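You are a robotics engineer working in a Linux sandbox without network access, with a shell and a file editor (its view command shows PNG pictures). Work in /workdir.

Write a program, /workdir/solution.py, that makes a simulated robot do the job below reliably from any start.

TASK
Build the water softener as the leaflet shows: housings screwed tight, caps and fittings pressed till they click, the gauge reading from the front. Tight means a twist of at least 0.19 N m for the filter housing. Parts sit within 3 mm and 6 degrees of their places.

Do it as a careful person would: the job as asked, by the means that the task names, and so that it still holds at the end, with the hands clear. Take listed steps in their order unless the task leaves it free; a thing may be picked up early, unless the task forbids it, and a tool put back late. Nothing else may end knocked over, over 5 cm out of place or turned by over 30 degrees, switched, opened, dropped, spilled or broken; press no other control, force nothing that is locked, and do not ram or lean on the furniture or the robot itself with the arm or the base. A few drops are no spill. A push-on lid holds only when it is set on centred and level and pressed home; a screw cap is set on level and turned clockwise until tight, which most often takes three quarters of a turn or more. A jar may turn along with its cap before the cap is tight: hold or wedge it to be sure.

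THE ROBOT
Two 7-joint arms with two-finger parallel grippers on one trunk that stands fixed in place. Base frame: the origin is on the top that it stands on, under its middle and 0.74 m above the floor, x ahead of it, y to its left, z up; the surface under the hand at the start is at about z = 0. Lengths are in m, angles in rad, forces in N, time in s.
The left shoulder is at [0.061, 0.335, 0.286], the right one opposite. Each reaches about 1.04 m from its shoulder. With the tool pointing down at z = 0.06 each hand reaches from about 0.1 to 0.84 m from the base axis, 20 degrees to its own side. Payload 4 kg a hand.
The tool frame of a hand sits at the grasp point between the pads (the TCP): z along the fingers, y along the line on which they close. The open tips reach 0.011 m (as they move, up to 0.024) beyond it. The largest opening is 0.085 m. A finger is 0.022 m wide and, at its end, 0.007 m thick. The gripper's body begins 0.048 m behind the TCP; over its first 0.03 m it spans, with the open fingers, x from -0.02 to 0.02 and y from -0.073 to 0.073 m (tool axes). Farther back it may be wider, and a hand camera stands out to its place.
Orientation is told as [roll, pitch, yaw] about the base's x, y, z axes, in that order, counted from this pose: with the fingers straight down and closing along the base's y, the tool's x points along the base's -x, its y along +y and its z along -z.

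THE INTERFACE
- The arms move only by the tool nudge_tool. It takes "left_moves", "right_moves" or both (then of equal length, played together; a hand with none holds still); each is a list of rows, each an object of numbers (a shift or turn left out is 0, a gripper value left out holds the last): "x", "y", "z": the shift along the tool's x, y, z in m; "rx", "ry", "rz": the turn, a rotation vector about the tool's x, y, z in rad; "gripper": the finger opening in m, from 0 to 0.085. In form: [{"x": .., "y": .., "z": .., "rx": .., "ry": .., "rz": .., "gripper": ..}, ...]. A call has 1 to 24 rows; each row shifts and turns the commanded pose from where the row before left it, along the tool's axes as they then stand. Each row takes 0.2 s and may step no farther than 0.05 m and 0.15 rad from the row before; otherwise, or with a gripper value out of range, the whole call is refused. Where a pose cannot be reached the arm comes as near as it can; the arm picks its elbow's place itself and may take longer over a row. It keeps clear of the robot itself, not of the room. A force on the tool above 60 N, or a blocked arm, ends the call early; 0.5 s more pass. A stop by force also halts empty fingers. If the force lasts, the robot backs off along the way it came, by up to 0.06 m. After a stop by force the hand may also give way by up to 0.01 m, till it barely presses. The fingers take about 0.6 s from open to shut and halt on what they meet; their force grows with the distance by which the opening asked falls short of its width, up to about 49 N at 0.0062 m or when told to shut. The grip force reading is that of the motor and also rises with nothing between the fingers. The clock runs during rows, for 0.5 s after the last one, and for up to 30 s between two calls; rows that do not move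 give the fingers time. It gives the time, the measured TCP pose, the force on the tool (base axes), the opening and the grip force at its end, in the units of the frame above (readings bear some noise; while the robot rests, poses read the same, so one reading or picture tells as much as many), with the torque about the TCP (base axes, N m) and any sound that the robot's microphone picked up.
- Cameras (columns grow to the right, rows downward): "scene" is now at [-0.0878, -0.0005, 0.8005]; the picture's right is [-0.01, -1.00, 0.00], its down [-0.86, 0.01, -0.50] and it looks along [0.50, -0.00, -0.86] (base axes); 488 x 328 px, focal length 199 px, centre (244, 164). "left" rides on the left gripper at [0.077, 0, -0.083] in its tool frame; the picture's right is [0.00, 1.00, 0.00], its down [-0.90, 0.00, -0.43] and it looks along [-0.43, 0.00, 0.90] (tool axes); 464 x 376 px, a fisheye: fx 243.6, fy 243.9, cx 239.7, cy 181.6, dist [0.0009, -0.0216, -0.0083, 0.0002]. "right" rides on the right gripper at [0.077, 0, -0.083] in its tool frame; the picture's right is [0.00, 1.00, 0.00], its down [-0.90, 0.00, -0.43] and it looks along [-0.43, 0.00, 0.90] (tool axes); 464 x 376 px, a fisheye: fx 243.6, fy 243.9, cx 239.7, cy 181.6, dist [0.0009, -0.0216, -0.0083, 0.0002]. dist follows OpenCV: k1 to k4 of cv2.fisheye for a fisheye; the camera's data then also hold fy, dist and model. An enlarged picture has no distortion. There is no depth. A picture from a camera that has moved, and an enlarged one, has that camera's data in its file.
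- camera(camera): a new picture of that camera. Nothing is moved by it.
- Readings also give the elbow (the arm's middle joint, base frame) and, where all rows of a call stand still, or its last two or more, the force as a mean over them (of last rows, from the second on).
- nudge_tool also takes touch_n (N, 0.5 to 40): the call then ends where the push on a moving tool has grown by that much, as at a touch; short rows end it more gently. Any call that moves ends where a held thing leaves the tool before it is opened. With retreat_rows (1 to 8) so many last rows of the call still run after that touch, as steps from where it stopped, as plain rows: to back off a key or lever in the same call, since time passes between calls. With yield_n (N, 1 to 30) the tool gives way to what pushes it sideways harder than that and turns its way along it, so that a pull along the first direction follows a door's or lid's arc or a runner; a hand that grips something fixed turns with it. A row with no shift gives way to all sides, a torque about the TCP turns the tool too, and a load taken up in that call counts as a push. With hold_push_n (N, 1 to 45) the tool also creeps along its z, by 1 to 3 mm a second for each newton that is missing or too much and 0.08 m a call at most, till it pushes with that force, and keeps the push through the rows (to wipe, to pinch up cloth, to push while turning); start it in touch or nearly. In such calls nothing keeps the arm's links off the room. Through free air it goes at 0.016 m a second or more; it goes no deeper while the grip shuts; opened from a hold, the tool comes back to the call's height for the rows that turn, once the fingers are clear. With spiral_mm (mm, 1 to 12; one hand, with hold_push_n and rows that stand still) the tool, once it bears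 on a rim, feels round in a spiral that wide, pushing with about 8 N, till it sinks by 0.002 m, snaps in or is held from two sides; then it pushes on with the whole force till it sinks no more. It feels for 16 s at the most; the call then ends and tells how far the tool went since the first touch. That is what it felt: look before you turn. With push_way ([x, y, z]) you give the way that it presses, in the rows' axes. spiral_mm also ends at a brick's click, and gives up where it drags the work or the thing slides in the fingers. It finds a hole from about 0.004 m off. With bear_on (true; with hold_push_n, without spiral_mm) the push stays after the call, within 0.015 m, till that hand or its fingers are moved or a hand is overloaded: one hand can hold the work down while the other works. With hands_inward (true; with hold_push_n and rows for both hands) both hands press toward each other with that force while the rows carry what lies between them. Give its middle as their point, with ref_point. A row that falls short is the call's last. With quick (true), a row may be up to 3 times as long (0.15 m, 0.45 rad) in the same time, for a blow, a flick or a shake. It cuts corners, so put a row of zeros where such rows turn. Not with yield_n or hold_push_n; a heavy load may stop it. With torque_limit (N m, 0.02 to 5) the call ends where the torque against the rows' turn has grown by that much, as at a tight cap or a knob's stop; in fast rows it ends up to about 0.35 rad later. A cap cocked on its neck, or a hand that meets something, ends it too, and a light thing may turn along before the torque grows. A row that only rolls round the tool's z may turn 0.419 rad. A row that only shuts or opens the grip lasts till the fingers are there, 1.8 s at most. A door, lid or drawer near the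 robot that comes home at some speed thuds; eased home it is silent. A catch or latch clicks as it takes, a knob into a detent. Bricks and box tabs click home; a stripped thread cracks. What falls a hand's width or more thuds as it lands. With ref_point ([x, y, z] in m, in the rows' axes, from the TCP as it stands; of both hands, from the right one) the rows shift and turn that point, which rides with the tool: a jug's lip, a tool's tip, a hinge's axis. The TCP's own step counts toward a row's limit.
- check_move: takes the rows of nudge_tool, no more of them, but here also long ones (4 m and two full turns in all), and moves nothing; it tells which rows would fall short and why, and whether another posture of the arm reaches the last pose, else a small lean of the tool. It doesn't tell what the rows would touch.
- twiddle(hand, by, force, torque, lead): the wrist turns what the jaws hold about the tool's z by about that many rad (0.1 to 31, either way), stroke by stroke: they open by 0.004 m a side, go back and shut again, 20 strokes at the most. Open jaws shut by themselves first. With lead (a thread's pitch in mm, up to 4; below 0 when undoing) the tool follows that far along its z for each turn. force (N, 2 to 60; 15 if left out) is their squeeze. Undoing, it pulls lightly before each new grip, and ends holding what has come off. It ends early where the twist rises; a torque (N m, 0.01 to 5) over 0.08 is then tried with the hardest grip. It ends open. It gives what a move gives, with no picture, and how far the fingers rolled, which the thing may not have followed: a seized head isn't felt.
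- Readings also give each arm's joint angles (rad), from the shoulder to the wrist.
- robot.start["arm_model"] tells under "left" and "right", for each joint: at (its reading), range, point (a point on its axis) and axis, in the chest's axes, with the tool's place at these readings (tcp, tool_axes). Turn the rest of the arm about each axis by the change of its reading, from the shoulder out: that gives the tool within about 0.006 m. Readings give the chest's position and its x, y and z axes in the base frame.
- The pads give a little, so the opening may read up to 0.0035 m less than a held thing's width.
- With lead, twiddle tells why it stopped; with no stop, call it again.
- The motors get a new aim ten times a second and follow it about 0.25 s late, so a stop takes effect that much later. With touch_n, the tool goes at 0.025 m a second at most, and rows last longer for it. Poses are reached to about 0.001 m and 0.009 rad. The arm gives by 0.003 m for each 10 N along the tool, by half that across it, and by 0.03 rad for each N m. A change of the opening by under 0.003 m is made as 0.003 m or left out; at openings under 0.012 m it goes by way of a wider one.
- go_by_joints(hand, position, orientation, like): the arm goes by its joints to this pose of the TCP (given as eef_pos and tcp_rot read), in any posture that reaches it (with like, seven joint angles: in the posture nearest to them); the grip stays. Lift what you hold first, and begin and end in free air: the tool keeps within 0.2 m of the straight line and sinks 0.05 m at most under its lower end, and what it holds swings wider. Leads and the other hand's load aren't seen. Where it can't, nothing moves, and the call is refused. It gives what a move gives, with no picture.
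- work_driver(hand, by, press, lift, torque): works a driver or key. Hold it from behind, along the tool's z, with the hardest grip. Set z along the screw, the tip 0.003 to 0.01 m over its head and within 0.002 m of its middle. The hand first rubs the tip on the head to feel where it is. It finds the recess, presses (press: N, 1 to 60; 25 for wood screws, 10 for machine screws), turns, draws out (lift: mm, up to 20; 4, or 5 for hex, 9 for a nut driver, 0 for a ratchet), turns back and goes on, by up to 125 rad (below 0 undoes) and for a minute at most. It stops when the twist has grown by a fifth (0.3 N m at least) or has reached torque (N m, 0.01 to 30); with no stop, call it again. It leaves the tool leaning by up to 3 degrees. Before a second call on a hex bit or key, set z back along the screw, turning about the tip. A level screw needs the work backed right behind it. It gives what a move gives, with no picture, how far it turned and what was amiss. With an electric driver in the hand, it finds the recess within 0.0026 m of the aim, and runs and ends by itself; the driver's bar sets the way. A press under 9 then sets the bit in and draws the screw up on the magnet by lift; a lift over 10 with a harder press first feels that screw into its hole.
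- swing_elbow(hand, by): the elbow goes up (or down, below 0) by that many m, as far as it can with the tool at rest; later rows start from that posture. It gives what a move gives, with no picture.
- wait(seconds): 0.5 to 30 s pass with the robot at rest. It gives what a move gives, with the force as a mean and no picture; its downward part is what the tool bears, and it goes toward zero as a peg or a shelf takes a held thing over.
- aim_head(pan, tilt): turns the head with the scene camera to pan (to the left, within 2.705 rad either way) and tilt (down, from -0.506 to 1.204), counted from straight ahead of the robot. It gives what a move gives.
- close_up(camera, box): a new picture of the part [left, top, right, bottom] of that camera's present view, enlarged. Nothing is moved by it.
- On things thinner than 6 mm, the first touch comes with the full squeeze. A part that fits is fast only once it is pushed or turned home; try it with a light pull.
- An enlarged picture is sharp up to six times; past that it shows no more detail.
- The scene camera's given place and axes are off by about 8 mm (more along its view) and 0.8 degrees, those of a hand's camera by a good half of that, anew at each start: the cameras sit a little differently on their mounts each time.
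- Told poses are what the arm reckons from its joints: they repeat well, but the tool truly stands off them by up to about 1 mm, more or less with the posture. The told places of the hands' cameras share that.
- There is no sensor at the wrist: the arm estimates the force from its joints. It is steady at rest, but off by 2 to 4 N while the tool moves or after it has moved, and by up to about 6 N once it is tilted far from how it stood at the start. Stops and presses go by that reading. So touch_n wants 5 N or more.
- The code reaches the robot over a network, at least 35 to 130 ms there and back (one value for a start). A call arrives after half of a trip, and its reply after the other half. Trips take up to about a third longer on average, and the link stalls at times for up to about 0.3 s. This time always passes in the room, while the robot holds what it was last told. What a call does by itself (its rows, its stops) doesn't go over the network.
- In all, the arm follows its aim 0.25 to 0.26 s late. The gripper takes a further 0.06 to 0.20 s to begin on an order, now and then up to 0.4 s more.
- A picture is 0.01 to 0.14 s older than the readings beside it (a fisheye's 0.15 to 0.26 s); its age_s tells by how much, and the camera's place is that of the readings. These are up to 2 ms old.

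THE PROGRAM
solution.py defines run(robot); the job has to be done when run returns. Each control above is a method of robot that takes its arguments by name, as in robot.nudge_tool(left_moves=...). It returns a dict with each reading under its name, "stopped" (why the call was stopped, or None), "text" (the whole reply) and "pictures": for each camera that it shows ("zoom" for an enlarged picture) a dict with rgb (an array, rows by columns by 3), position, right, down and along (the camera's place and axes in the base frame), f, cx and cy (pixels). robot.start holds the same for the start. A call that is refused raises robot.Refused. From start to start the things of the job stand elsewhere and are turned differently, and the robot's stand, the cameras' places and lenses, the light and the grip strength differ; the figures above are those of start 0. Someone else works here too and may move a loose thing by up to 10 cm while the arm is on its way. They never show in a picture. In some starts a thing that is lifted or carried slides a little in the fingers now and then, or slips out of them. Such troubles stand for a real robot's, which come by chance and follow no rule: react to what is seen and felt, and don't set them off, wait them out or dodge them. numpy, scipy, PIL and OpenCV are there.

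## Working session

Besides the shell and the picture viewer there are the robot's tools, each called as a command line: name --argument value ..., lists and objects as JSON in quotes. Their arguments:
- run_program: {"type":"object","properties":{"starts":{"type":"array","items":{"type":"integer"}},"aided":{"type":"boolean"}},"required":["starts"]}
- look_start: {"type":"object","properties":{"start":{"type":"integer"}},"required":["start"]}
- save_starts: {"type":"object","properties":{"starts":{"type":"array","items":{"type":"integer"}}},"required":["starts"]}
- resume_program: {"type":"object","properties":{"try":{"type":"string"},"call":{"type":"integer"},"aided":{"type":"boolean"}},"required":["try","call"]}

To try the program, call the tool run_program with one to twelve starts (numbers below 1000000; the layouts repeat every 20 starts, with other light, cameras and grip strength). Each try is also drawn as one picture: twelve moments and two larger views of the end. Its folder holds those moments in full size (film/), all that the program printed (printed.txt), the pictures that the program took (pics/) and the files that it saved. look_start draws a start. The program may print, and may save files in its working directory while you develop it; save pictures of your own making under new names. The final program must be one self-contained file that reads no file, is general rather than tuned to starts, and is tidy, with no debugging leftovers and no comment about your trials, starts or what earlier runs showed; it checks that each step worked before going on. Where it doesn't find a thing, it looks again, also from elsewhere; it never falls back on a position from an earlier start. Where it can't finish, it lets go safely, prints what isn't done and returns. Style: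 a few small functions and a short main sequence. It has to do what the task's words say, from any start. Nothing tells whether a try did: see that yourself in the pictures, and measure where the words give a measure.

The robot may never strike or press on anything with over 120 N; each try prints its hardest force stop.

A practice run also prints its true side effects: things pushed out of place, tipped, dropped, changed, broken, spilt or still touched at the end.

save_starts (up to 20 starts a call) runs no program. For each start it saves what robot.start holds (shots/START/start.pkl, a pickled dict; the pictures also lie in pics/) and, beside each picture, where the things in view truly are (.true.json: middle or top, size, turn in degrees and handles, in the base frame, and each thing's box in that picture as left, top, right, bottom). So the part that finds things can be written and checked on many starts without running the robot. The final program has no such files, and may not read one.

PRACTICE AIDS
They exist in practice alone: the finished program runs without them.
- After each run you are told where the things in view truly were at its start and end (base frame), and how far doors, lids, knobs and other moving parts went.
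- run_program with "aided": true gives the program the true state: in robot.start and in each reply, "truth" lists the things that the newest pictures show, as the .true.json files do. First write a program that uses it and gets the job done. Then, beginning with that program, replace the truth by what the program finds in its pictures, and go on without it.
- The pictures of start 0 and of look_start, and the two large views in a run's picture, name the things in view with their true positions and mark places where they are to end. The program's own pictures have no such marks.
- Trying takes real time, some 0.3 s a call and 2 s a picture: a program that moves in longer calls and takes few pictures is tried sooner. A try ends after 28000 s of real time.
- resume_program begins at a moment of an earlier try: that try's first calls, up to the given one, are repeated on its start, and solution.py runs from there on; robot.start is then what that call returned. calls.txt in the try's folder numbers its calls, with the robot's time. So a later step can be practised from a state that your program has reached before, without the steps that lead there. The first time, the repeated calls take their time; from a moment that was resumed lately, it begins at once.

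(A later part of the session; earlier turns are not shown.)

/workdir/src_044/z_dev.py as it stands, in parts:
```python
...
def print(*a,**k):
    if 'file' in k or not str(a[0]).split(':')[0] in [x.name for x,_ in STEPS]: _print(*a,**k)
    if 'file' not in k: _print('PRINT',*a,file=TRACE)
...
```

run_program --starts '[200,202,203,205,206,207,209,211,212,214,215,219]'

```text
start 200: the program ran to its end; ended at 1205 s after 581 calls; force stops 0; side effects: none; picture: runs/044_start200/film.png
truly, at the start (base frame, m): softener base middle [0.409, -0.153, 0.043], turned 131.0 degrees; sealing ring middle [0.177, -0.014, 0.009], turned -45.0 degrees; sediment cartridge middle [0.269, 0.078, 0.041], turned -45.0 degrees; sealing ring middle [0.124, 0.039, 0.009], turned -45.0 degrees; resin cartridge middle [0.216, 0.131, 0.041], turned -45.0 degrees; sealing ring middle [0.071, 0.092, 0.009], turned -45.0 degrees; carbon cartridge middle [0.163, 0.184, 0.041], turned -45.0 degrees; cartridge cap middle [0.221, 0.03, 0.011], turned -45.0 degrees; filter housing middle [0.662, -0.309, 0.06], turned -49.0 degrees; cartridge cap middle [0.168, 0.083, 0.011], turned -45.0 degrees; filter housing middle [0.73, -0.372, 0.06], turned -49.0 degrees; cartridge cap middle [0.115, 0.136, 0.011], turned -45.0 degrees; filter housing middle [0.75, -0.265, 0.06], turned -49.0 degrees; inlet nipple middle [0.398, -0.375, 0.009], turned -60.0 degrees; outlet nipple middle [0.458, -0.426, 0.009], turned 97.0 degrees; pressure gauge middle [0.66, -0.443, 0.015], turned -49.0 degrees
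truly, at the end (base frame, m): softener base middle [0.408, -0.153, 0.043], turned 128.0 degrees; sealing ring middle [0.442, -0.241, 0.051], turned -127.0 degrees; sediment cartridge middle [0.442, -0.241, 0.092], turned -142.0 degrees; sealing ring middle [0.386, -0.17, 0.051], turned -128.0 degrees; resin cartridge middle [0.385, -0.17, 0.092], turned -84.0 degrees; sealing ring middle [0.331, -0.1, 0.051], turned -52.0 degrees; carbon cartridge middle [0.33, -0.1, 0.092], turned -112.0 degrees; cartridge cap middle [0.442, -0.241, 0.128], turned -142.0 degrees; filter housing middle [0.441, -0.241, 0.09], turned -70.0 degrees; cartridge cap middle [0.385, -0.17, 0.128], turned -142.0 degrees; filter housing middle [0.33, -0.099, 0.09], turned 6.0 degrees; cartridge cap middle [0.33, -0.1, 0.128], turned -82.0 degrees; filter housing middle [0.386, -0.17, 0.09], turned -69.0 degrees; inlet nipple middle [0.512, -0.217, 0.056], turned -172.0 degrees; outlet nipple middle [0.371, -0.036, 0.056], turned -142.0 degrees; pressure gauge middle [0.466, -0.158, 0.045], turned 129.0 degrees
The water softener is built.

start 202: the program ran to its end; ended at 1297 s after 634 calls; force stops 0; side effects: none; picture: runs/044_start202/film.png
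truly, at the start (base frame, m): softener base middle [0.433, -0.192, 0.043], turned -175.0 degrees; sealing ring middle [0.177, -0.014, 0.009], turned -45.0 degrees; sediment cartridge middle [0.269, 0.078, 0.041], turned -45.0 degrees; sealing ring middle [0.124, 0.039, 0.009], turned -45.0 degrees; resin cartridge middle [0.216, 0.131, 0.041], turned -45.0 degrees; sealing ring middle [0.071, 0.092, 0.009], turned -45.0 degrees; carbon cartridge middle [0.163, 0.184, 0.041], turned -45.0 degrees; cartridge cap middle [0.221, 0.03, 0.011], turned -45.0 degrees; filter housing middle [0.685, -0.311, 0.06], turned -48.0 degrees; cartridge cap middle [0.168, 0.083, 0.011], turned -45.0 degrees; filter housing middle [0.754, -0.373, 0.06], turned -48.0 degrees; cartridge cap middle [0.115, 0.136, 0.011], turned -45.0 degrees; filter housing middle [0.773, -0.266, 0.06], turned -48.0 degrees; inlet nipple middle [0.47, -0.479, 0.009], turned -19.0 degrees; outlet nipple middle [0.523, -0.454, 0.009], turned -176.0 degrees; pressure gauge middle [0.684, -0.445, 0.015], turned -48.0 degrees
truly, at the end (base frame, m): softener base middle [0.432, -0.192, 0.043], turned -175.0 degrees; sealing ring middle [0.525, -0.213, 0.051], turned -116.0 degrees; sediment cartridge middle [0.524, -0.212, 0.092], turned -130.0 degrees; sealing ring middle [0.435, -0.22, 0.051], turned -130.0 degrees; resin cartridge middle [0.435, -0.22, 0.092], turned -145.0 degrees; sealing ring middle [0.345, -0.227, 0.051], turned -39.0 degrees; carbon cartridge middle [0.345, -0.228, 0.092], turned -145.0 degrees; cartridge cap middle [0.524, -0.212, 0.128], turned -55.0 degrees; filter housing middle [0.524, -0.212, 0.09], turned -60.0 degrees; cartridge cap middle [0.435, -0.22, 0.128], turned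 -85.0 degrees; filter housing middle [0.345, -0.228, 0.09], turned -72.0 degrees; cartridge cap middle [0.345, -0.228, 0.128], turned -70.0 degrees; filter housing middle [0.435, -0.22, 0.09], turned -54.0 degrees; inlet nipple middle [0.543, -0.139, 0.056], turned -160.0 degrees; outlet nipple middle [0.314, -0.159, 0.056], turned -24.0 degrees; pressure gauge middle [0.468, -0.146, 0.045], turned -175.0 degrees
filter housing: it slipped out of the fingers
The water softener is built.

start 203: the program ran to its end; ended at 1282 s after 625 calls; force stops 0; side effects: none; picture: runs/044_start203/film.png
truly, at the start (base frame, m): softener base middle [0.444, 0.158, 0.043], turned 48.0 degrees; sealing ring middle [0.552, 0.389, 0.009], turned -135.0 degrees; sediment cartridge middle [0.643, 0.297, 0.041], turned -135.0 degrees; sealing ring middle [0.605, 0.442, 0.009], turned -135.0 degrees; resin cartridge middle [0.697, 0.35, 0.041], turned -135.0 degrees; sealing ring middle [0.658, 0.495, 0.009], turned -135.0 degrees; carbon cartridge middle [0.75, 0.403, 0.041], turned -135.0 degrees; cartridge cap middle [0.595, 0.345, 0.011], turned -135.0 degrees; filter housing middle [0.224, -0.099, 0.06], turned -133.0 degrees; cartridge cap middle [0.648, 0.398, 0.011], turned -135.0 degrees; filter housing middle [0.169, -0.173, 0.06], turned -133.0 degrees; cartridge cap middle [0.701, 0.451, 0.011], turned -135.0 degrees; filter housing middle [0.277, -0.182, 0.06], turned -133.0 degrees; inlet nipple middle [0.185, 0.216, 0.009], turned -100.0 degrees; outlet nipple middle [0.108, -0.033, 0.013], turned 48.0 degrees; pressure gauge middle [0.09, -0.111, 0.015], turned -133.0 degrees
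truly, at the end (base frame, m): softener base middle [0.444, 0.158, 0.043], turned 47.0 degrees; sealing ring middle [0.363, 0.11, 0.051], turned 167.0 degrees; sediment cartridge middle [0.364, 0.11, 0.092], turned -163.0 degrees; sealing ring middle [0.424, 0.177, 0.051], turned -178.0 degrees; resin cartridge middle [0.424, 0.176, 0.092], turned -178.0 degrees; carbon cartridge middle [0.485, 0.242, 0.092], turned 137.0 degrees; cartridge cap middle [0.364, 0.11, 0.128], turned -147.0 degrees; filter housing middle [0.363, 0.111, 0.09], turned -129.0 degrees; cartridge cap middle [0.424, 0.176, 0.128], turned -147.0 degrees; filter housing middle [0.485, 0.243, 0.09], turned -10.0 degrees; cartridge cap middle [0.485, 0.242, 0.128], turned -132.0 degrees; filter housing middle [0.424, 0.177, 0.09], turned -100.0 degrees; inlet nipple middle [0.398, 0.044, 0.056], turned 167.0 degrees; outlet nipple middle [0.554, 0.214, 0.056], turned -72.0 degrees; pressure gauge middle [0.449, 0.1, 0.045], turned 48.0 degrees; blending knob middle [0.503, 0.158, 0.044], turned 109.0 degrees
outlet nipple: the fingers did not close on it
outlet nipple: the hand did not get round it
The water softener is built.

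start 205: the program ran to its end; ended at 1229 s after 622 calls; force stops 1, the hardest at 60 N; side effects: none; picture: runs/044_start205/film.png
truly, at the start (base frame, m): softener base middle [0.394, -0.177, 0.043], turned -37.0 degrees; sealing ring middle [0.177, -0.014, 0.009], turned -45.0 degrees; sediment cartridge middle [0.269, 0.078, 0.041], turned -45.0 degrees; sealing ring middle [0.124, 0.039, 0.009], turned -45.0 degrees; resin cartridge middle [0.216, 0.131, 0.041], turned -45.0 degrees; sealing ring middle [0.071, 0.092, 0.009], turned -45.0 degrees; carbon cartridge middle [0.163, 0.184, 0.041], turned -45.0 degrees; cartridge cap middle [0.221, 0.03, 0.011], turned -45.0 degrees; filter housing middle [0.626, -0.322, 0.06], turned -45.0 degrees; cartridge cap middle [0.168, 0.083, 0.011], turned -45.0 degrees; filter housing middle [0.698, -0.38, 0.06], turned -45.0 degrees; cartridge cap middle [0.115, 0.136, 0.011], turned -45.0 degrees; filter housing middle [0.711, -0.272, 0.06], turned -45.0 degrees; inlet nipple middle [0.392, -0.37, 0.009], turned -164.0 degrees; outlet nipple middle [0.564, -0.417, 0.013], turned -90.0 degrees; pressure gauge middle [0.633, -0.456, 0.015], turned -45.0 degrees
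truly, at the end (base frame, m): softener base middle [0.395, -0.177, 0.043], turned -37.0 degrees; sealing ring middle [0.341, -0.1, 0.051], turned -49.0 degrees; sediment cartridge middle [0.341, -0.1, 0.092], turned -82.0 degrees; sealing ring middle [0.412, -0.155, 0.051], turned -120.0 degrees; resin cartridge middle [0.412, -0.155, 0.092], turned -69.0 degrees; carbon cartridge middle [0.483, -0.209, 0.092], turned -82.0 degrees; cartridge cap middle [0.341, -0.1, 0.128], turned -97.0 degrees; filter housing middle [0.341, -0.1, 0.09], turned -35.0 degrees; cartridge cap middle [0.412, -0.155, 0.128], turned -69.0 degrees; filter housing middle [0.484, -0.209, 0.09], turned -53.0 degrees; cartridge cap middle [0.483, -0.209, 0.128], turned -157.0 degrees; filter housing middle [0.412, -0.155, 0.09], turned 25.0 degrees; inlet nipple middle [0.278, -0.141, 0.056], turned -168.0 degrees; outlet nipple middle [0.46, -0.281, 0.056], turned 53.0 degrees; pressure gauge middle [0.337, -0.187, 0.045], turned -38.0 degrees; blending knob middle [0.401, -0.235, 0.044], turned -7.0 degrees
sealing ring: it slipped out of the fingers
The water softener is built.

start 206: the program ran to its end; ended at 1393 s after 691 calls; force stops 0; side effects: none; picture: runs/044_start206/film.png
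truly, at the start (base frame, m): softener base middle [0.228, 0.036, 0.043], turned -114.0 degrees; sealing ring middle [0.215, 0.265, 0.009], turned -90.0 degrees; sediment cartridge middle [0.345, 0.265, 0.041], turned -90.0 degrees; sealing ring middle [0.215, 0.34, 0.009], turned -90.0 degrees; resin cartridge middle [0.345, 0.34, 0.041], turned -90.0 degrees; sealing ring middle [0.215, 0.415, 0.009], turned -90.0 degrees; carbon cartridge middle [0.345, 0.415, 0.041], turned -90.0 degrees; cartridge cap middle [0.277, 0.265, 0.011], turned -90.0 degrees; filter housing middle [0.311, -0.3, 0.06], turned -90.0 degrees; cartridge cap middle [0.277, 0.34, 0.011], turned -90.0 degrees; filter housing middle [0.321, -0.392, 0.06], turned -90.0 degrees; cartridge cap middle [0.277, 0.415, 0.011], turned -90.0 degrees; filter housing middle [0.406, -0.325, 0.06], turned -90.0 degrees; inlet nipple middle [0.129, -0.218, 0.009], turned -174.0 degrees; outlet nipple middle [0.186, -0.271, 0.013], turned 69.0 degrees; pressure gauge middle [0.221, -0.4, 0.015], turned -90.0 degrees
truly, at the end (base frame, m): softener base middle [0.228, 0.036, 0.043], turned -114.0 degrees; sediment cartridge middle [0.29, 0.106, 0.092], turned -144.0 degrees; sealing ring middle [0.253, 0.024, 0.051], turned -39.0 degrees; resin cartridge middle [0.253, 0.024, 0.092], turned -174.0 degrees; sealing ring middle [0.217, -0.058, 0.051], turned -114.0 degrees; carbon cartridge middle [0.218, -0.057, 0.092], turned 171.0 degrees; cartridge cap middle [0.29, 0.106, 0.128], turned -99.0 degrees; filter housing middle [0.29, 0.107, 0.09], turned 24.0 degrees; cartridge cap middle [0.253, 0.024, 0.128], turned -85.0 degrees; filter housing middle [0.217, -0.058, 0.09], turned -81.0 degrees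; cartridge cap middle [0.218, -0.057, 0.128], turned -84.0 degrees; filter housing middle [0.254, 0.025, 0.09], turned 21.0 degrees; inlet nipple middle [0.235, 0.158, 0.056], turned -96.0 degrees; outlet nipple middle [0.142, -0.052, 0.056], turned 17.0 degrees; pressure gauge middle [0.205, 0.09, 0.045], turned -114.0 degrees; blending knob middle [0.172, 0.017, 0.044], turned 66.0 degrees
outlet nipple: the hand did not get round it
The water softener is built.

start 207: the program ran to its end; ended at 1346 s after 643 calls; force stops 0; side effects: none; picture: runs/044_start207/film.png
truly, at the start (base frame, m): softener base middle [0.393, 0.164, 0.043], turned 72.0 degrees; sealing ring middle [0.552, 0.389, 0.009], turned -135.0 degrees; sediment cartridge middle [0.643, 0.297, 0.041], turned -135.0 degrees; sealing ring middle [0.605, 0.442, 0.009], turned -135.0 degrees; resin cartridge middle [0.697, 0.35, 0.041], turned -135.0 degrees; sealing ring middle [0.658, 0.495, 0.009], turned -135.0 degrees; carbon cartridge middle [0.75, 0.403, 0.041], turned -135.0 degrees; cartridge cap middle [0.595, 0.345, 0.011], turned -135.0 degrees; filter housing middle [0.219, -0.078, 0.06], turned -126.0 degrees; cartridge cap middle [0.648, 0.398, 0.011], turned -135.0 degrees; filter housing middle [0.173, -0.158, 0.06], turned -126.0 degrees; cartridge cap middle [0.701, 0.451, 0.011], turned -135.0 degrees; filter housing middle [0.281, -0.154, 0.06], turned -126.0 degrees; inlet nipple middle [0.152, 0.144, 0.009], turned 76.0 degrees; outlet nipple middle [0.132, 0.013, 0.012], turned -50.0 degrees; pressure gauge middle [0.087, -0.105, 0.015], turned -126.0 degrees
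truly, at the end (base frame, m): softener base middle [0.394, 0.163, 0.043], turned 72.0 degrees; sealing ring middle [0.34, 0.087, 0.051], turned 161.0 degrees; sediment cartridge middle [0.34, 0.086, 0.092], turned -138.0 degrees; sealing ring middle [0.368, 0.172, 0.051], turned 177.0 degrees; resin cartridge middle [0.368, 0.172, 0.092], turned -138.0 degrees; carbon cartridge middle [0.397, 0.257, 0.092], turned -139.0 degrees; cartridge cap middle [0.34, 0.086, 0.128], turned 162.0 degrees; filter housing middle [0.339, 0.087, 0.09], turned -99.0 degrees; cartridge cap middle [0.368, 0.172, 0.128], turned 162.0 degrees; filter housing middle [0.396, 0.258, 0.09], turned 141.0 degrees; cartridge cap middle [0.397, 0.257, 0.128], turned -154.0 degrees; filter housing middle [0.368, 0.172, 0.09], turned -38.0 degrees; inlet nipple middle [0.399, 0.041, 0.056], turned -123.0 degrees; outlet nipple middle [0.471, 0.259, 0.056], turned 59.0 degrees; pressure gauge middle [0.422, 0.112, 0.045], turned 71.0 degrees; blending knob middle [0.448, 0.188, 0.044], turned 124.0 degrees
outlet nipple: the hand did not get round it
The water softener is built.

start 209: the program ran to its end; ended at 1407 s after 703 calls; force stops 0; side effects: none; picture: runs/044_start209/film.png
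truly, at the start (base frame, m): softener base middle [0.27, 0.13, 0.043], turned -12.0 degrees; sealing ring middle [0.215, 0.315, 0.009], turned -90.0 degrees; sediment cartridge middle [0.345, 0.315, 0.041], turned -90.0 degrees; sealing ring middle [0.215, 0.39, 0.009], turned -90.0 degrees; resin cartridge middle [0.345, 0.39, 0.041], turned -90.0 degrees; sealing ring middle [0.215, 0.465, 0.009], turned -90.0 degrees; carbon cartridge middle [0.345, 0.465, 0.041], turned -90.0 degrees; cartridge cap middle [0.277, 0.315, 0.011], turned -90.0 degrees; filter housing middle [0.352, -0.25, 0.06], turned -95.0 degrees; cartridge cap middle [0.277, 0.39, 0.011], turned -90.0 degrees; filter housing middle [0.354, -0.342, 0.06], turned -95.0 degrees; cartridge cap middle [0.277, 0.465, 0.011], turned -90.0 degrees; filter housing middle [0.445, -0.282, 0.06], turned -95.0 degrees; inlet nipple middle [0.184, -0.092, 0.009], turned 54.0 degrees; outlet nipple middle [0.131, -0.169, 0.009], turned -143.0 degrees; pressure gauge middle [0.254, -0.342, 0.015], turned -95.0 degrees
truly, at the end (base frame, m): softener base middle [0.269, 0.131, 0.043], turned -12.0 degrees; sediment cartridge middle [0.187, 0.176, 0.092], turned 168.0 degrees; resin cartridge middle [0.275, 0.158, 0.092], turned -177.0 degrees; sealing ring middle [0.363, 0.141, 0.051], turned -71.0 degrees; carbon cartridge middle [0.363, 0.141, 0.092], turned -176.0 degrees; cartridge cap middle [0.187, 0.176, 0.128], turned -102.0 degrees; filter housing middle [0.187, 0.177, 0.09], turned -59.0 degrees; cartridge cap middle [0.275, 0.158, 0.128], turned -61.0 degrees; filter housing middle [0.363, 0.14, 0.09], turned -24.0 degrees; cartridge cap middle [0.363, 0.141, 0.128], turned -71.0 degrees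; filter housing middle [0.275, 0.158, 0.09], turned -29.0 degrees; inlet nipple middle [0.148, 0.112, 0.056], turned 17.0 degrees; outlet nipple middle [0.373, 0.065, 0.056], turned 122.0 degrees; pressure gauge middle [0.221, 0.097, 0.045], turned -12.0 degrees; blending knob middle [0.299, 0.081, 0.044], turned -131.0 degrees; leaflet middle [0.537, 0.051, 0.133], turned -90.0 degrees
blending knob: it slipped out of the fingers
The water softener is built.

start 211: the program ran to its end; ended at 1539 s after 776 calls; force stops 0; side effects: none; picture: runs/044_start211/film.png
truly, at the start (base frame, m): softener base middle [0.407, 0.151, 0.043], turned -138.0 degrees; sealing ring middle [0.552, 0.389, 0.009], turned -135.0 degrees; sediment cartridge middle [0.643, 0.297, 0.041], turned -135.0 degrees; sealing ring middle [0.605, 0.442, 0.009], turned -135.0 degrees; resin cartridge middle [0.697, 0.35, 0.041], turned -135.0 degrees; sealing ring middle [0.658, 0.495, 0.009], turned -135.0 degrees; carbon cartridge middle [0.75, 0.403, 0.041], turned -135.0 degrees; cartridge cap middle [0.595, 0.345, 0.011], turned -135.0 degrees; filter housing middle [0.22, -0.079, 0.06], turned -126.0 degrees; cartridge cap middle [0.648, 0.398, 0.011], turned -135.0 degrees; filter housing middle [0.175, -0.159, 0.06], turned -126.0 degrees; cartridge cap middle [0.701, 0.451, 0.011], turned -135.0 degrees; filter housing middle [0.283, -0.155, 0.06], turned -126.0 degrees; inlet nipple middle [0.11, 0.108, 0.009], turned -150.0 degrees; outlet nipple middle [0.187, 0.145, 0.009], turned -84.0 degrees; pressure gauge middle [0.089, -0.107, 0.015], turned -126.0 degrees
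truly, at the end (base frame, m): softener base middle [0.4, 0.14, 0.043], turned -138.0 degrees; sediment cartridge middle [0.486, 0.179, 0.092], turned -168.0 degrees; resin cartridge middle [0.419, 0.119, 0.092], turned -166.0 degrees; carbon cartridge middle [0.352, 0.059, 0.092], turned 133.0 degrees; filter housing middle [0.486, 0.179, 0.09], turned -72.0 degrees; cartridge cap middle [0.419, 0.119, 0.128], turned -167.0 degrees; filter housing middle [0.352, 0.059, 0.09], turned -177.0 degrees; cartridge cap middle [0.352, 0.059, 0.128], turned 153.0 degrees; filter housing middle [0.419, 0.119, 0.09], turned -87.0 degrees; inlet nipple middle [0.457, 0.249, 0.056], turned -93.0 degrees; outlet nipple middle [0.286, 0.095, 0.056], turned 88.0 degrees; pressure gauge middle [0.401, 0.198, 0.045], turned -140.0 degrees; blending knob middle [0.342, 0.145, 0.044], turned -57.0 degrees; leaflet middle [0.59, -0.025, 0.133], turned -135.0 degrees; parts tray middle [0.682, 0.364, 0.006], turned -135.0 degrees
sealing ring: it is no longer where it was
filter housing: it did not screw tight
filter housing: it did not screw tight
The water softener is built.

start 212: the program ran to its end; ended at 1568 s after 788 calls; force stops 0; side effects: none; picture: runs/044_start212/film.png
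truly, at the start (base frame, m): softener base middle [0.178, 0.063, 0.043], turned -99.0 degrees; sealing ring middle [0.165, 0.315, 0.009], turned -90.0 degrees; sediment cartridge middle [0.295, 0.315, 0.041], turned -90.0 degrees; sealing ring middle [0.165, 0.39, 0.009], turned -90.0 degrees; resin cartridge middle [0.295, 0.39, 0.041], turned -90.0 degrees; sealing ring middle [0.165, 0.465, 0.009], turned -90.0 degrees; carbon cartridge middle [0.295, 0.465, 0.041], turned -90.0 degrees; cartridge cap middle [0.227, 0.315, 0.011], turned -90.0 degrees; filter housing middle [0.269, -0.243, 0.06], turned -88.0 degrees; cartridge cap middle [0.227, 0.39, 0.011], turned -90.0 degrees; filter housing middle [0.282, -0.334, 0.06], turned -88.0 degrees; cartridge cap middle [0.227, 0.465, 0.011], turned -90.0 degrees; filter housing middle [0.365, -0.264, 0.06], turned -88.0 degrees; inlet nipple middle [0.114, -0.123, 0.009], turned 59.0 degrees; outlet nipple middle [0.026, -0.184, 0.009], turned -127.0 degrees; pressure gauge middle [0.183, -0.346, 0.015], turned -88.0 degrees
truly, at the end (base frame, m): softener base middle [0.179, 0.063, 0.043], turned -99.0 degrees; sealing ring middle [0.22, 0.147, 0.051], turned -54.0 degrees; sediment cartridge middle [0.22, 0.147, 0.092], turned -84.0 degrees; resin cartridge middle [0.206, 0.059, 0.092], turned -85.0 degrees; sealing ring middle [0.192, -0.031, 0.051], turned -108.0 degrees; carbon cartridge middle [0.192, -0.03, 0.092], turned 80.0 degrees; cartridge cap middle [0.22, 0.147, 0.128], turned -84.0 degrees; filter housing middle [0.22, 0.147, 0.09], turned -52.0 degrees; cartridge cap middle [0.206, 0.059, 0.128], turned -55.0 degrees; filter housing middle [0.192, -0.03, 0.09], turned -79.0 degrees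; cartridge cap middle [0.192, -0.03, 0.128], turned -69.0 degrees; filter housing middle [0.206, 0.058, 0.09], turned 11.0 degrees; inlet nipple middle [0.154, 0.183, 0.056], turned -160.0 degrees; outlet nipple middle [0.118, -0.044, 0.056], turned -114.0 degrees; pressure gauge middle [0.142, 0.109, 0.045], turned -99.0 degrees; blending knob middle [0.13, 0.03, 0.044], turned -24.0 degrees
cartridge cap: it is no longer where it was
The water softener is built.

start 214: the program ran to its end; ended at 1328 s after 654 calls; force stops 0; side effects: none; picture: runs/044_start214/film.png
truly, at the start (base frame, m): softener base middle [0.414, -0.153, 0.043], turned -24.0 degrees; sealing ring middle [0.177, -0.014, 0.009], turned -45.0 degrees; sediment cartridge middle [0.269, 0.078, 0.041], turned -45.0 degrees; sealing ring middle [0.124, 0.039, 0.009], turned -45.0 degrees; resin cartridge middle [0.216, 0.131, 0.041], turned -45.0 degrees; sealing ring middle [0.071, 0.092, 0.009], turned -45.0 degrees; carbon cartridge middle [0.163, 0.184, 0.041], turned -45.0 degrees; cartridge cap middle [0.221, 0.03, 0.011], turned -45.0 degrees; filter housing middle [0.685, -0.308, 0.06], turned -56.0 degrees; cartridge cap middle [0.168, 0.083, 0.011], turned -45.0 degrees; filter housing middle [0.745, -0.379, 0.06], turned -56.0 degrees; cartridge cap middle [0.115, 0.136, 0.011], turned -45.0 degrees; filter housing middle [0.778, -0.276, 0.06], turned -56.0 degrees; inlet nipple middle [0.397, -0.427, 0.009], turned 157.0 degrees; outlet nipple middle [0.52, -0.457, 0.009], turned 135.0 degrees; pressure gauge middle [0.666, -0.441, 0.015], turned -56.0 degrees
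truly, at the end (base frame, m): softener base middle [0.414, -0.153, 0.043], turned -23.0 degrees; sealing ring middle [0.343, -0.091, 0.051], turned -98.0 degrees; sediment cartridge middle [0.342, -0.091, 0.092], turned -69.0 degrees; sealing ring middle [0.425, -0.128, 0.051], turned -114.0 degrees; resin cartridge middle [0.426, -0.127, 0.092], turned -129.0 degrees; sealing ring middle [0.508, -0.163, 0.051], turned -39.0 degrees; carbon cartridge middle [0.508, -0.163, 0.092], turned 52.0 degrees; cartridge cap middle [0.342, -0.091, 0.128], turned -8.0 degrees; filter housing middle [0.343, -0.091, 0.09], turned -63.0 degrees; cartridge cap middle [0.426, -0.127, 0.128], turned -39.0 degrees; filter housing middle [0.508, -0.163, 0.09], turned -34.0 degrees; cartridge cap middle [0.508, -0.163, 0.128], turned 51.0 degrees; filter housing middle [0.425, -0.127, 0.09], turned -81.0 degrees; inlet nipple middle [0.292, -0.146, 0.056], turned 158.0 degrees; outlet nipple middle [0.502, -0.238, 0.056], turned -173.0 degrees; pressure gauge middle [0.36, -0.176, 0.045], turned -23.0 degrees
sealing ring: it is no longer where it was
The water softener is built.

start 215: the program ran to its end; ended at 1433 s after 731 calls; force stops 0; side effects: none; picture: runs/044_start215/film.png
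truly, at the start (base frame, m): softener base middle [0.209, 0.033, 0.043], turned -112.0 degrees; sealing ring middle [0.165, 0.315, 0.009], turned -90.0 degrees; sediment cartridge middle [0.295, 0.315, 0.041], turned -90.0 degrees; sealing ring middle [0.165, 0.39, 0.009], turned -90.0 degrees; resin cartridge middle [0.295, 0.39, 0.041], turned -90.0 degrees; sealing ring middle [0.165, 0.465, 0.009], turned -90.0 degrees; carbon cartridge middle [0.295, 0.465, 0.041], turned -90.0 degrees; cartridge cap middle [0.227, 0.315, 0.011], turned -90.0 degrees; filter housing middle [0.265, -0.22, 0.06], turned -90.0 degrees; cartridge cap middle [0.227, 0.39, 0.011], turned -90.0 degrees; filter housing middle [0.275, -0.312, 0.06], turned -90.0 degrees; cartridge cap middle [0.227, 0.465, 0.011], turned -90.0 degrees; filter housing middle [0.36, -0.245, 0.06], turned -90.0 degrees; inlet nipple middle [0.048, -0.241, 0.009], turned -38.0 degrees; outlet nipple middle [0.199, -0.221, 0.013], turned 28.0 degrees; pressure gauge middle [0.175, -0.32, 0.015], turned -90.0 degrees
truly, at the end (base frame, m): softener base middle [0.209, 0.034, 0.043], turned -113.0 degrees; sediment cartridge middle [0.27, 0.106, 0.092], turned -82.0 degrees; resin cartridge middle [0.235, 0.023, 0.092], turned -97.0 degrees; sealing ring middle [0.201, -0.06, 0.051], turned -113.0 degrees; carbon cartridge middle [0.201, -0.06, 0.092], turned 157.0 degrees; cartridge cap middle [0.27, 0.106, 0.128], turned -83.0 degrees; filter housing middle [0.269, 0.106, 0.09], turned -52.0 degrees; cartridge cap middle [0.235, 0.023, 0.128], turned -83.0 degrees; filter housing middle [0.2, -0.06, 0.09], turned 8.0 degrees; cartridge cap middle [0.201, -0.06, 0.128], turned -67.0 degrees; filter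 housing middle [0.235, 0.023, 0.09], turned -4.0 degrees; inlet nipple middle [0.213, 0.156, 0.056], turned -92.0 degrees; outlet nipple middle [0.125, -0.056, 0.056], turned 143.0 degrees; pressure gauge middle [0.185, 0.087, 0.045], turned -112.0 degrees; blending knob middle [0.154, 0.013, 0.044], turned 37.0 degrees; leaflet middle [0.485, 0.05, 0.133], turned -90.0 degrees
The water softener is built.

start 219: the program ran to its end; ended at 1463 s after 757 calls; force stops 0; side effects: none; picture: runs/044_start219/film.png
truly, at the start (base frame, m): softener base middle [0.209, 0.064, 0.043], turned -95.0 degrees; sealing ring middle [0.214, 0.317, 0.009], turned -90.0 degrees; sediment cartridge middle [0.344, 0.318, 0.041], turned -90.0 degrees; sealing ring middle [0.213, 0.392, 0.009], turned -90.0 degrees; resin cartridge middle [0.343, 0.393, 0.041], turned -90.0 degrees; sealing ring middle [0.213, 0.467, 0.009], turned -90.0 degrees; carbon cartridge middle [0.343, 0.468, 0.041], turned -90.0 degrees; cartridge cap middle [0.276, 0.318, 0.011], turned -90.0 degrees; filter housing middle [0.315, -0.22, 0.06], turned -90.0 degrees; cartridge cap middle [0.275, 0.393, 0.011], turned -90.0 degrees; filter housing middle [0.325, -0.312, 0.06], turned -90.0 degrees; cartridge cap middle [0.275, 0.468, 0.011], turned -90.0 degrees; filter housing middle [0.41, -0.245, 0.06], turned -90.0 degrees; inlet nipple middle [0.091, -0.08, 0.009], turned 102.0 degrees; outlet nipple middle [0.204, -0.243, 0.013], turned 124.0 degrees; pressure gauge middle [0.225, -0.32, 0.015], turned -90.0 degrees
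truly, at the end (base frame, m): softener base middle [0.209, 0.064, 0.043], turned -95.0 degrees; sediment cartridge middle [0.245, 0.151, 0.092], turned -170.0 degrees; resin cartridge middle [0.237, 0.062, 0.092], turned -169.0 degrees; sealing ring middle [0.23, -0.028, 0.051], turned -95.0 degrees; carbon cartridge middle [0.23, -0.027, 0.092], turned 101.0 degrees; cartridge cap middle [0.245, 0.151, 0.128], turned -80.0 degrees; filter housing middle [0.245, 0.151, 0.09], turned 30.0 degrees; cartridge cap middle [0.237, 0.062, 0.128], turned -80.0 degrees; filter housing middle [0.23, -0.028, 0.09], turned -29.0 degrees; cartridge cap middle [0.23, -0.027, 0.128], turned -79.0 degrees; filter housing middle [0.237, 0.062, 0.09], turned -60.0 degrees; inlet nipple middle [0.176, 0.182, 0.056], turned -48.0 degrees; outlet nipple middle [0.157, -0.047, 0.056], turned 57.0 degrees; pressure gauge middle [0.17, 0.107, 0.045], turned -96.0 degrees; blending knob middle [0.163, 0.028, 0.044], turned 86.0 degrees; tea towel middle [0.134, -0.8, 0.012], its own corners [[-0.009, -0.661, 0.001], [0.01, -0.904, 0.001], [0.262, -0.927, 0.001], [0.259, -0.695, 0.001]], 48% lying open
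filter housing: it is no longer where it was
filter housing: it slipped out of the fingers
inlet nipple: it slipped out of the fingers
inlet nipple: the hand did not get round it
inlet nipple: the hand did not get round it
The water softener is built.
```

```bash
cd /workdir && md5sum solution.py src_044/solution_final.py && wc -l solution.py && ls runs | tail -30 && ls runs/044_start200 runs/044_start200/film
```

```text
5c3ad199c0801274e0105c2ccb70ad35  solution.py
5c3ad199c0801274e0105c2ccb70ad35  src_044/solution_final.py
1448 solution.py
039_start149
039_start157
039_start159
040_start159
041_start159
042_start159
043_start141
043_start145
043_start147
043_start148
043_start150
043_start154
043_start156
043_start158
043_start169
043_start172
043_start175
043_start179
044_start200
044_start202
044_start203
044_start205
044_start206
044_start207
044_start209
044_start211
044_start212
044_start214
044_start215
044_start219
runs/044_start200:
calls.txt
film
film.png
pics
printed.txt
solution.py

runs/044_start200/film:
00_0s.png
01_34s.png
02_72s.png
03_142s.png
04_235s.png
05_292s.png
06_362s.png
07_450s.png
08_561s.png
09_797s.png
10_987s.png
11_1205s.png
```

View /workdir/runs/044_start200/film.png

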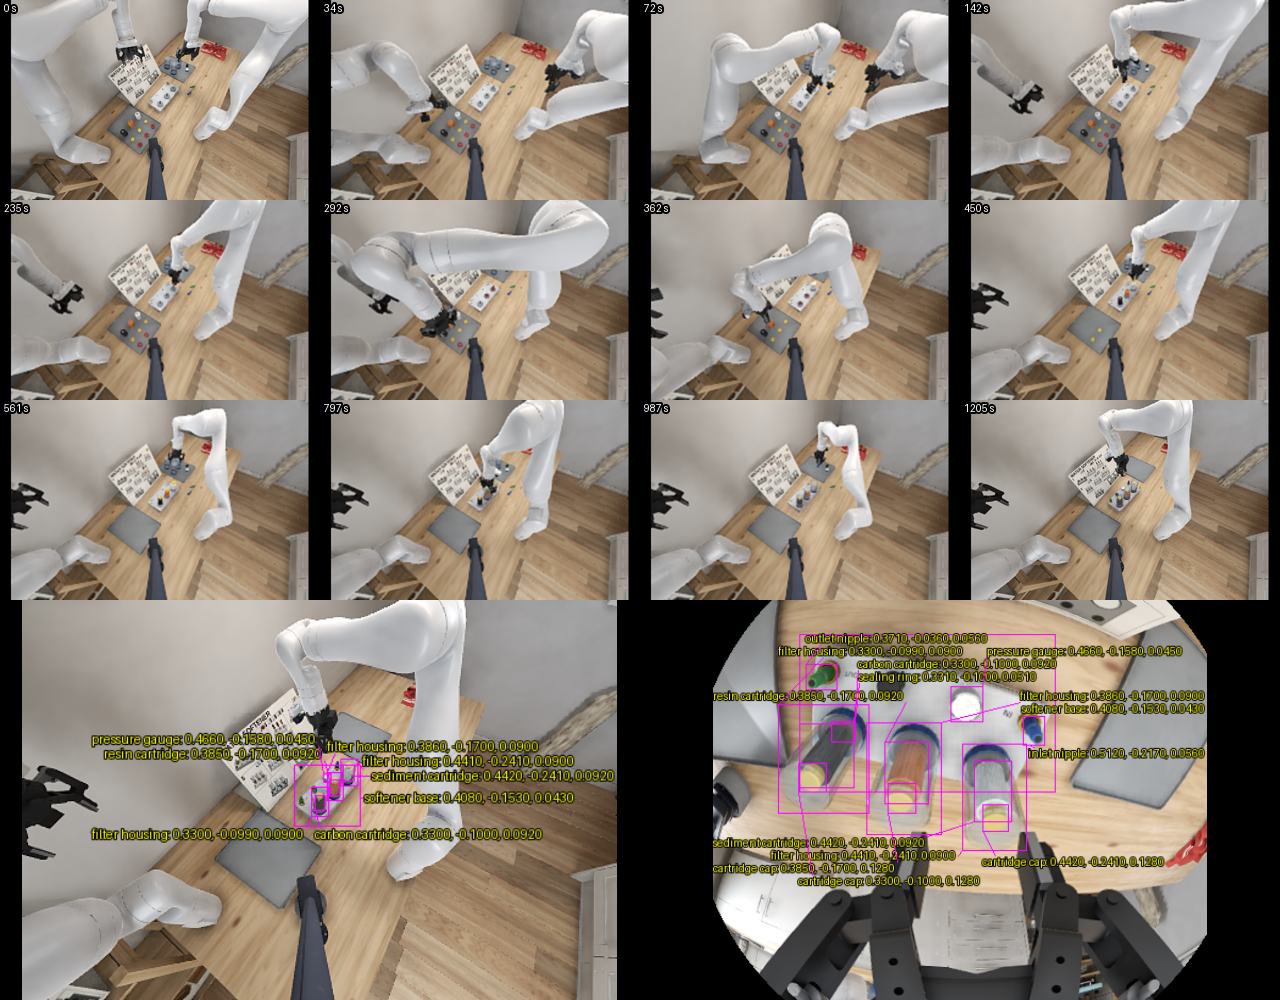

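View /workdir/runs/044_start202/film.png

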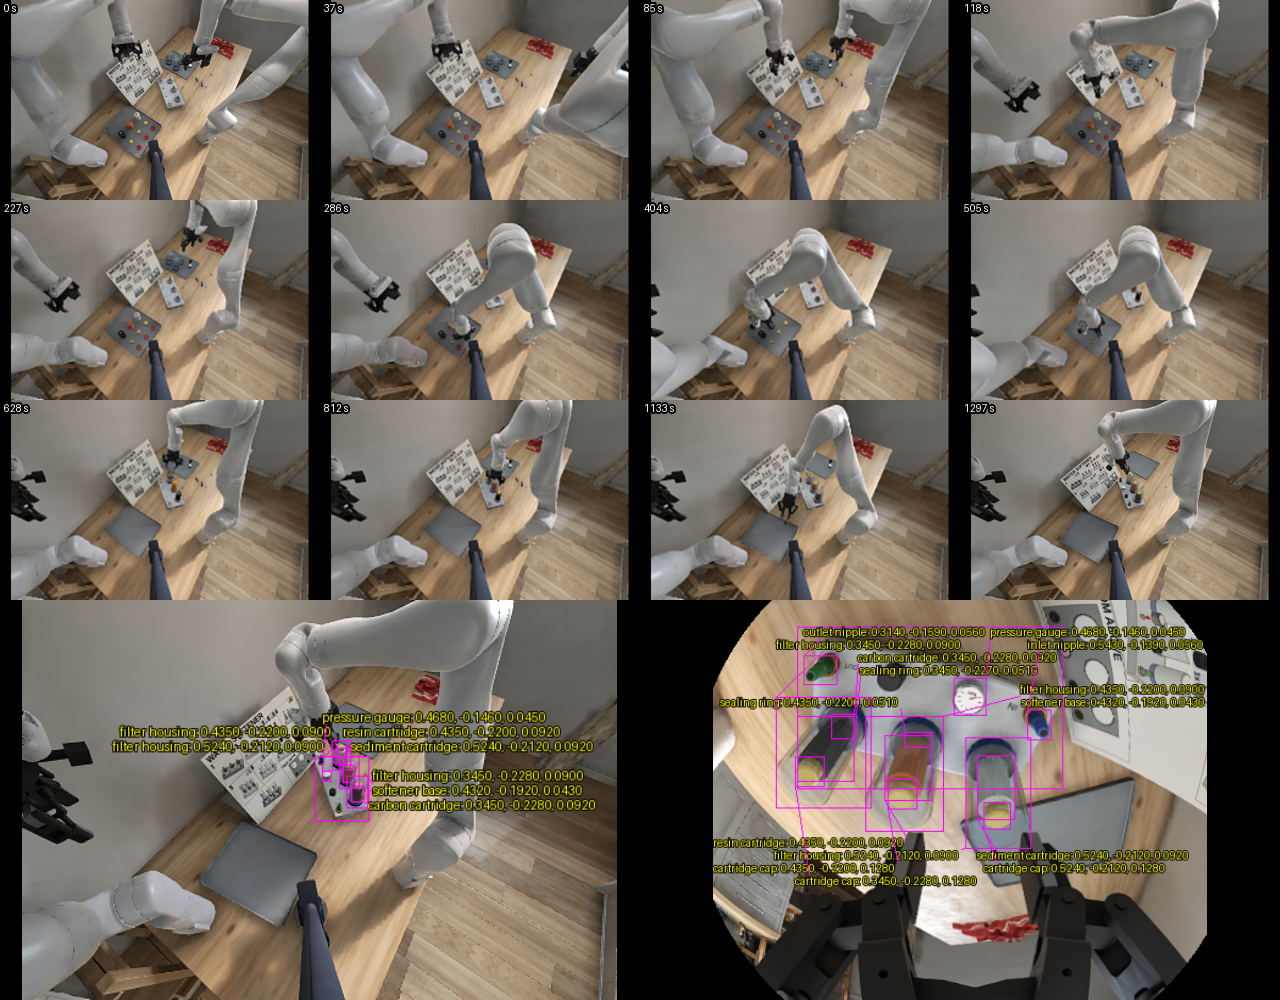

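View /workdir/runs/044_start214/film.png

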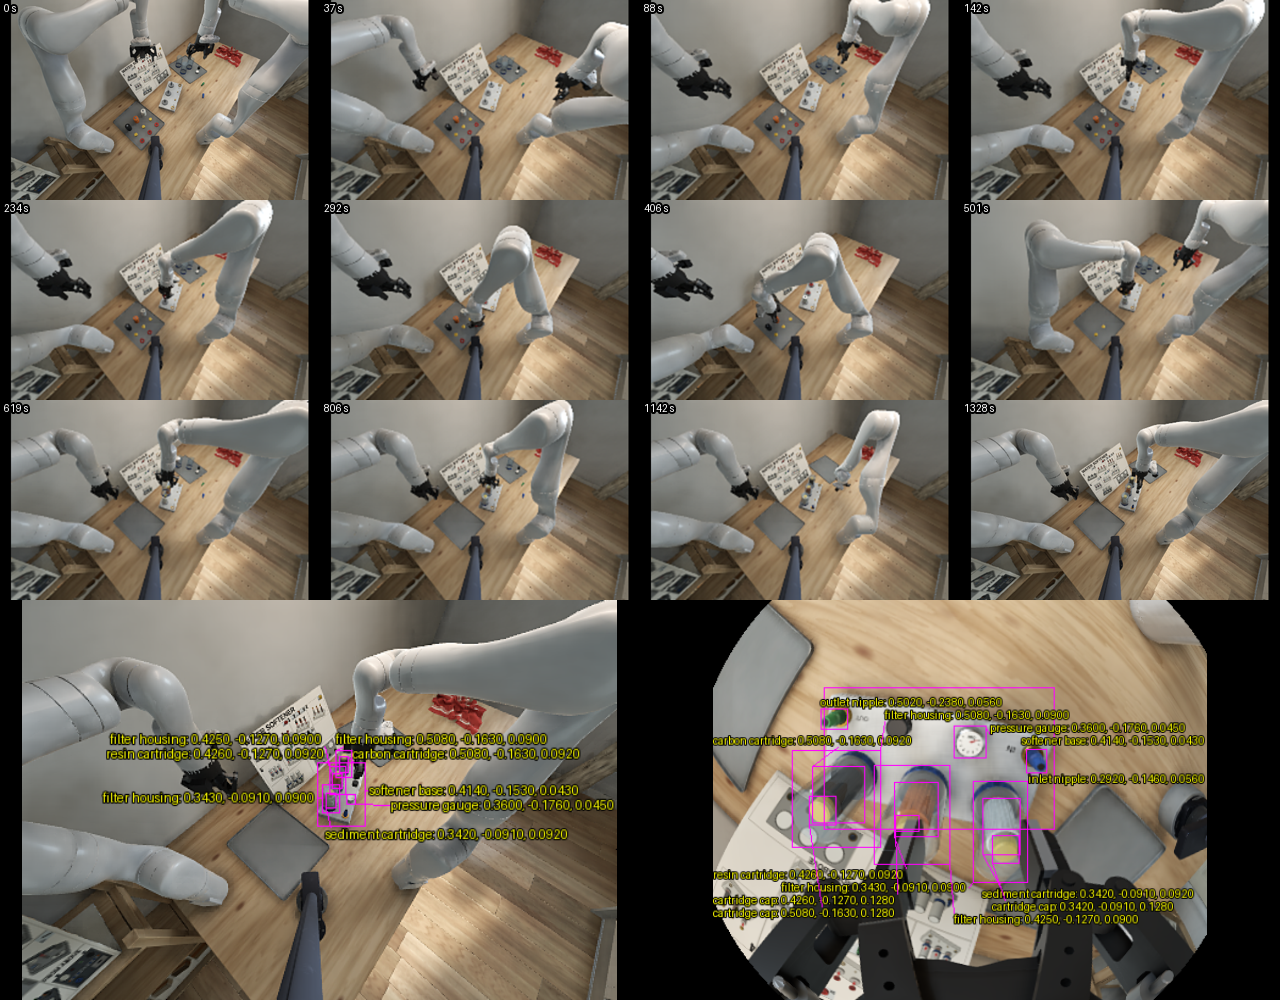

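View /workdir/runs/044_start211/film.png

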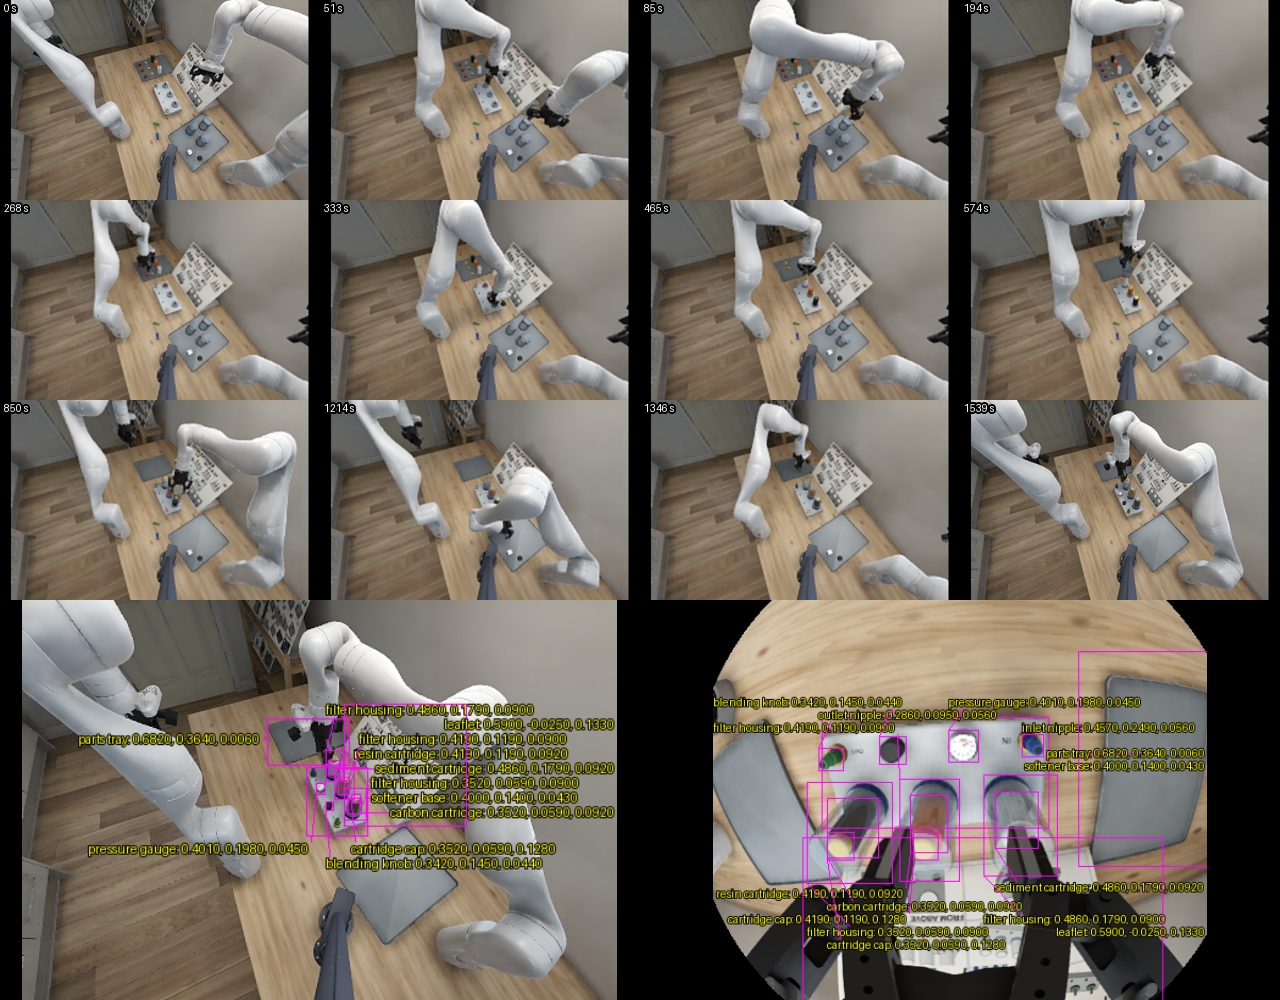

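```bash
cd /workdir && for s in 200 202 211 214; do echo "== $s"; cat runs/044_start$s/printed.txt | cut -c1-260 | head -60; done
```

```text
== 200
The water softener is built.
== 202
filter housing: it slipped out of the fingers
The water softener is built.
== 211
sealing ring: it is no longer where it was
filter housing: it did not screw tight
filter housing: it did not screw tight
The water softener is built.
== 214
sealing ring: it is no longer where it was
The water softener is built.
```

```bash
cd /workdir && python3 - <<'E'
import glob
from PIL import Image, ImageDraw
ims=[]
for s in (200,202,214,211):
    fs=sorted(glob.glob(f'runs/044_start{s}/pics/*.png'))
    fs=[f for f in fs if 'scene' not in f]
    print(s,len(fs),fs[-3:])
    for f in fs[-2:]:
        im=Image.open(f).convert('RGB'); im=im.resize((int(im.width*376/im.height),376))
        ImageDraw.Draw(im).text((4,4),f"{s} {f.split('/')[-1]}",fill=(255,255,0))
        ims.append(im)
W=Image.new('RGB',(464*4,376*2))
for i,im in enumerate(ims): W.paste(im,((i//2)*464,(i%2)*376))
W.save('tmp/end044.png')
E
```

```text
200 109 ['runs/044_start200/pics/611_right.png', 'runs/044_start200/pics/613_zoom.png', 'runs/044_start200/pics/627_zoom.png']
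202 124 ['runs/044_start202/pics/669_right.png', 'runs/044_start202/pics/671_zoom.png', 'runs/044_start202/pics/681_zoom.png']
214 121 ['runs/044_start214/pics/678_zoom.png', 'runs/044_start214/pics/690_zoom.png', 'runs/044_start214/pics/701_zoom.png']
211 132 ['runs/044_start211/pics/791_zoom.png', 'runs/044_start211/pics/816_zoom.png', 'runs/044_start211/pics/827_zoom.png']
```

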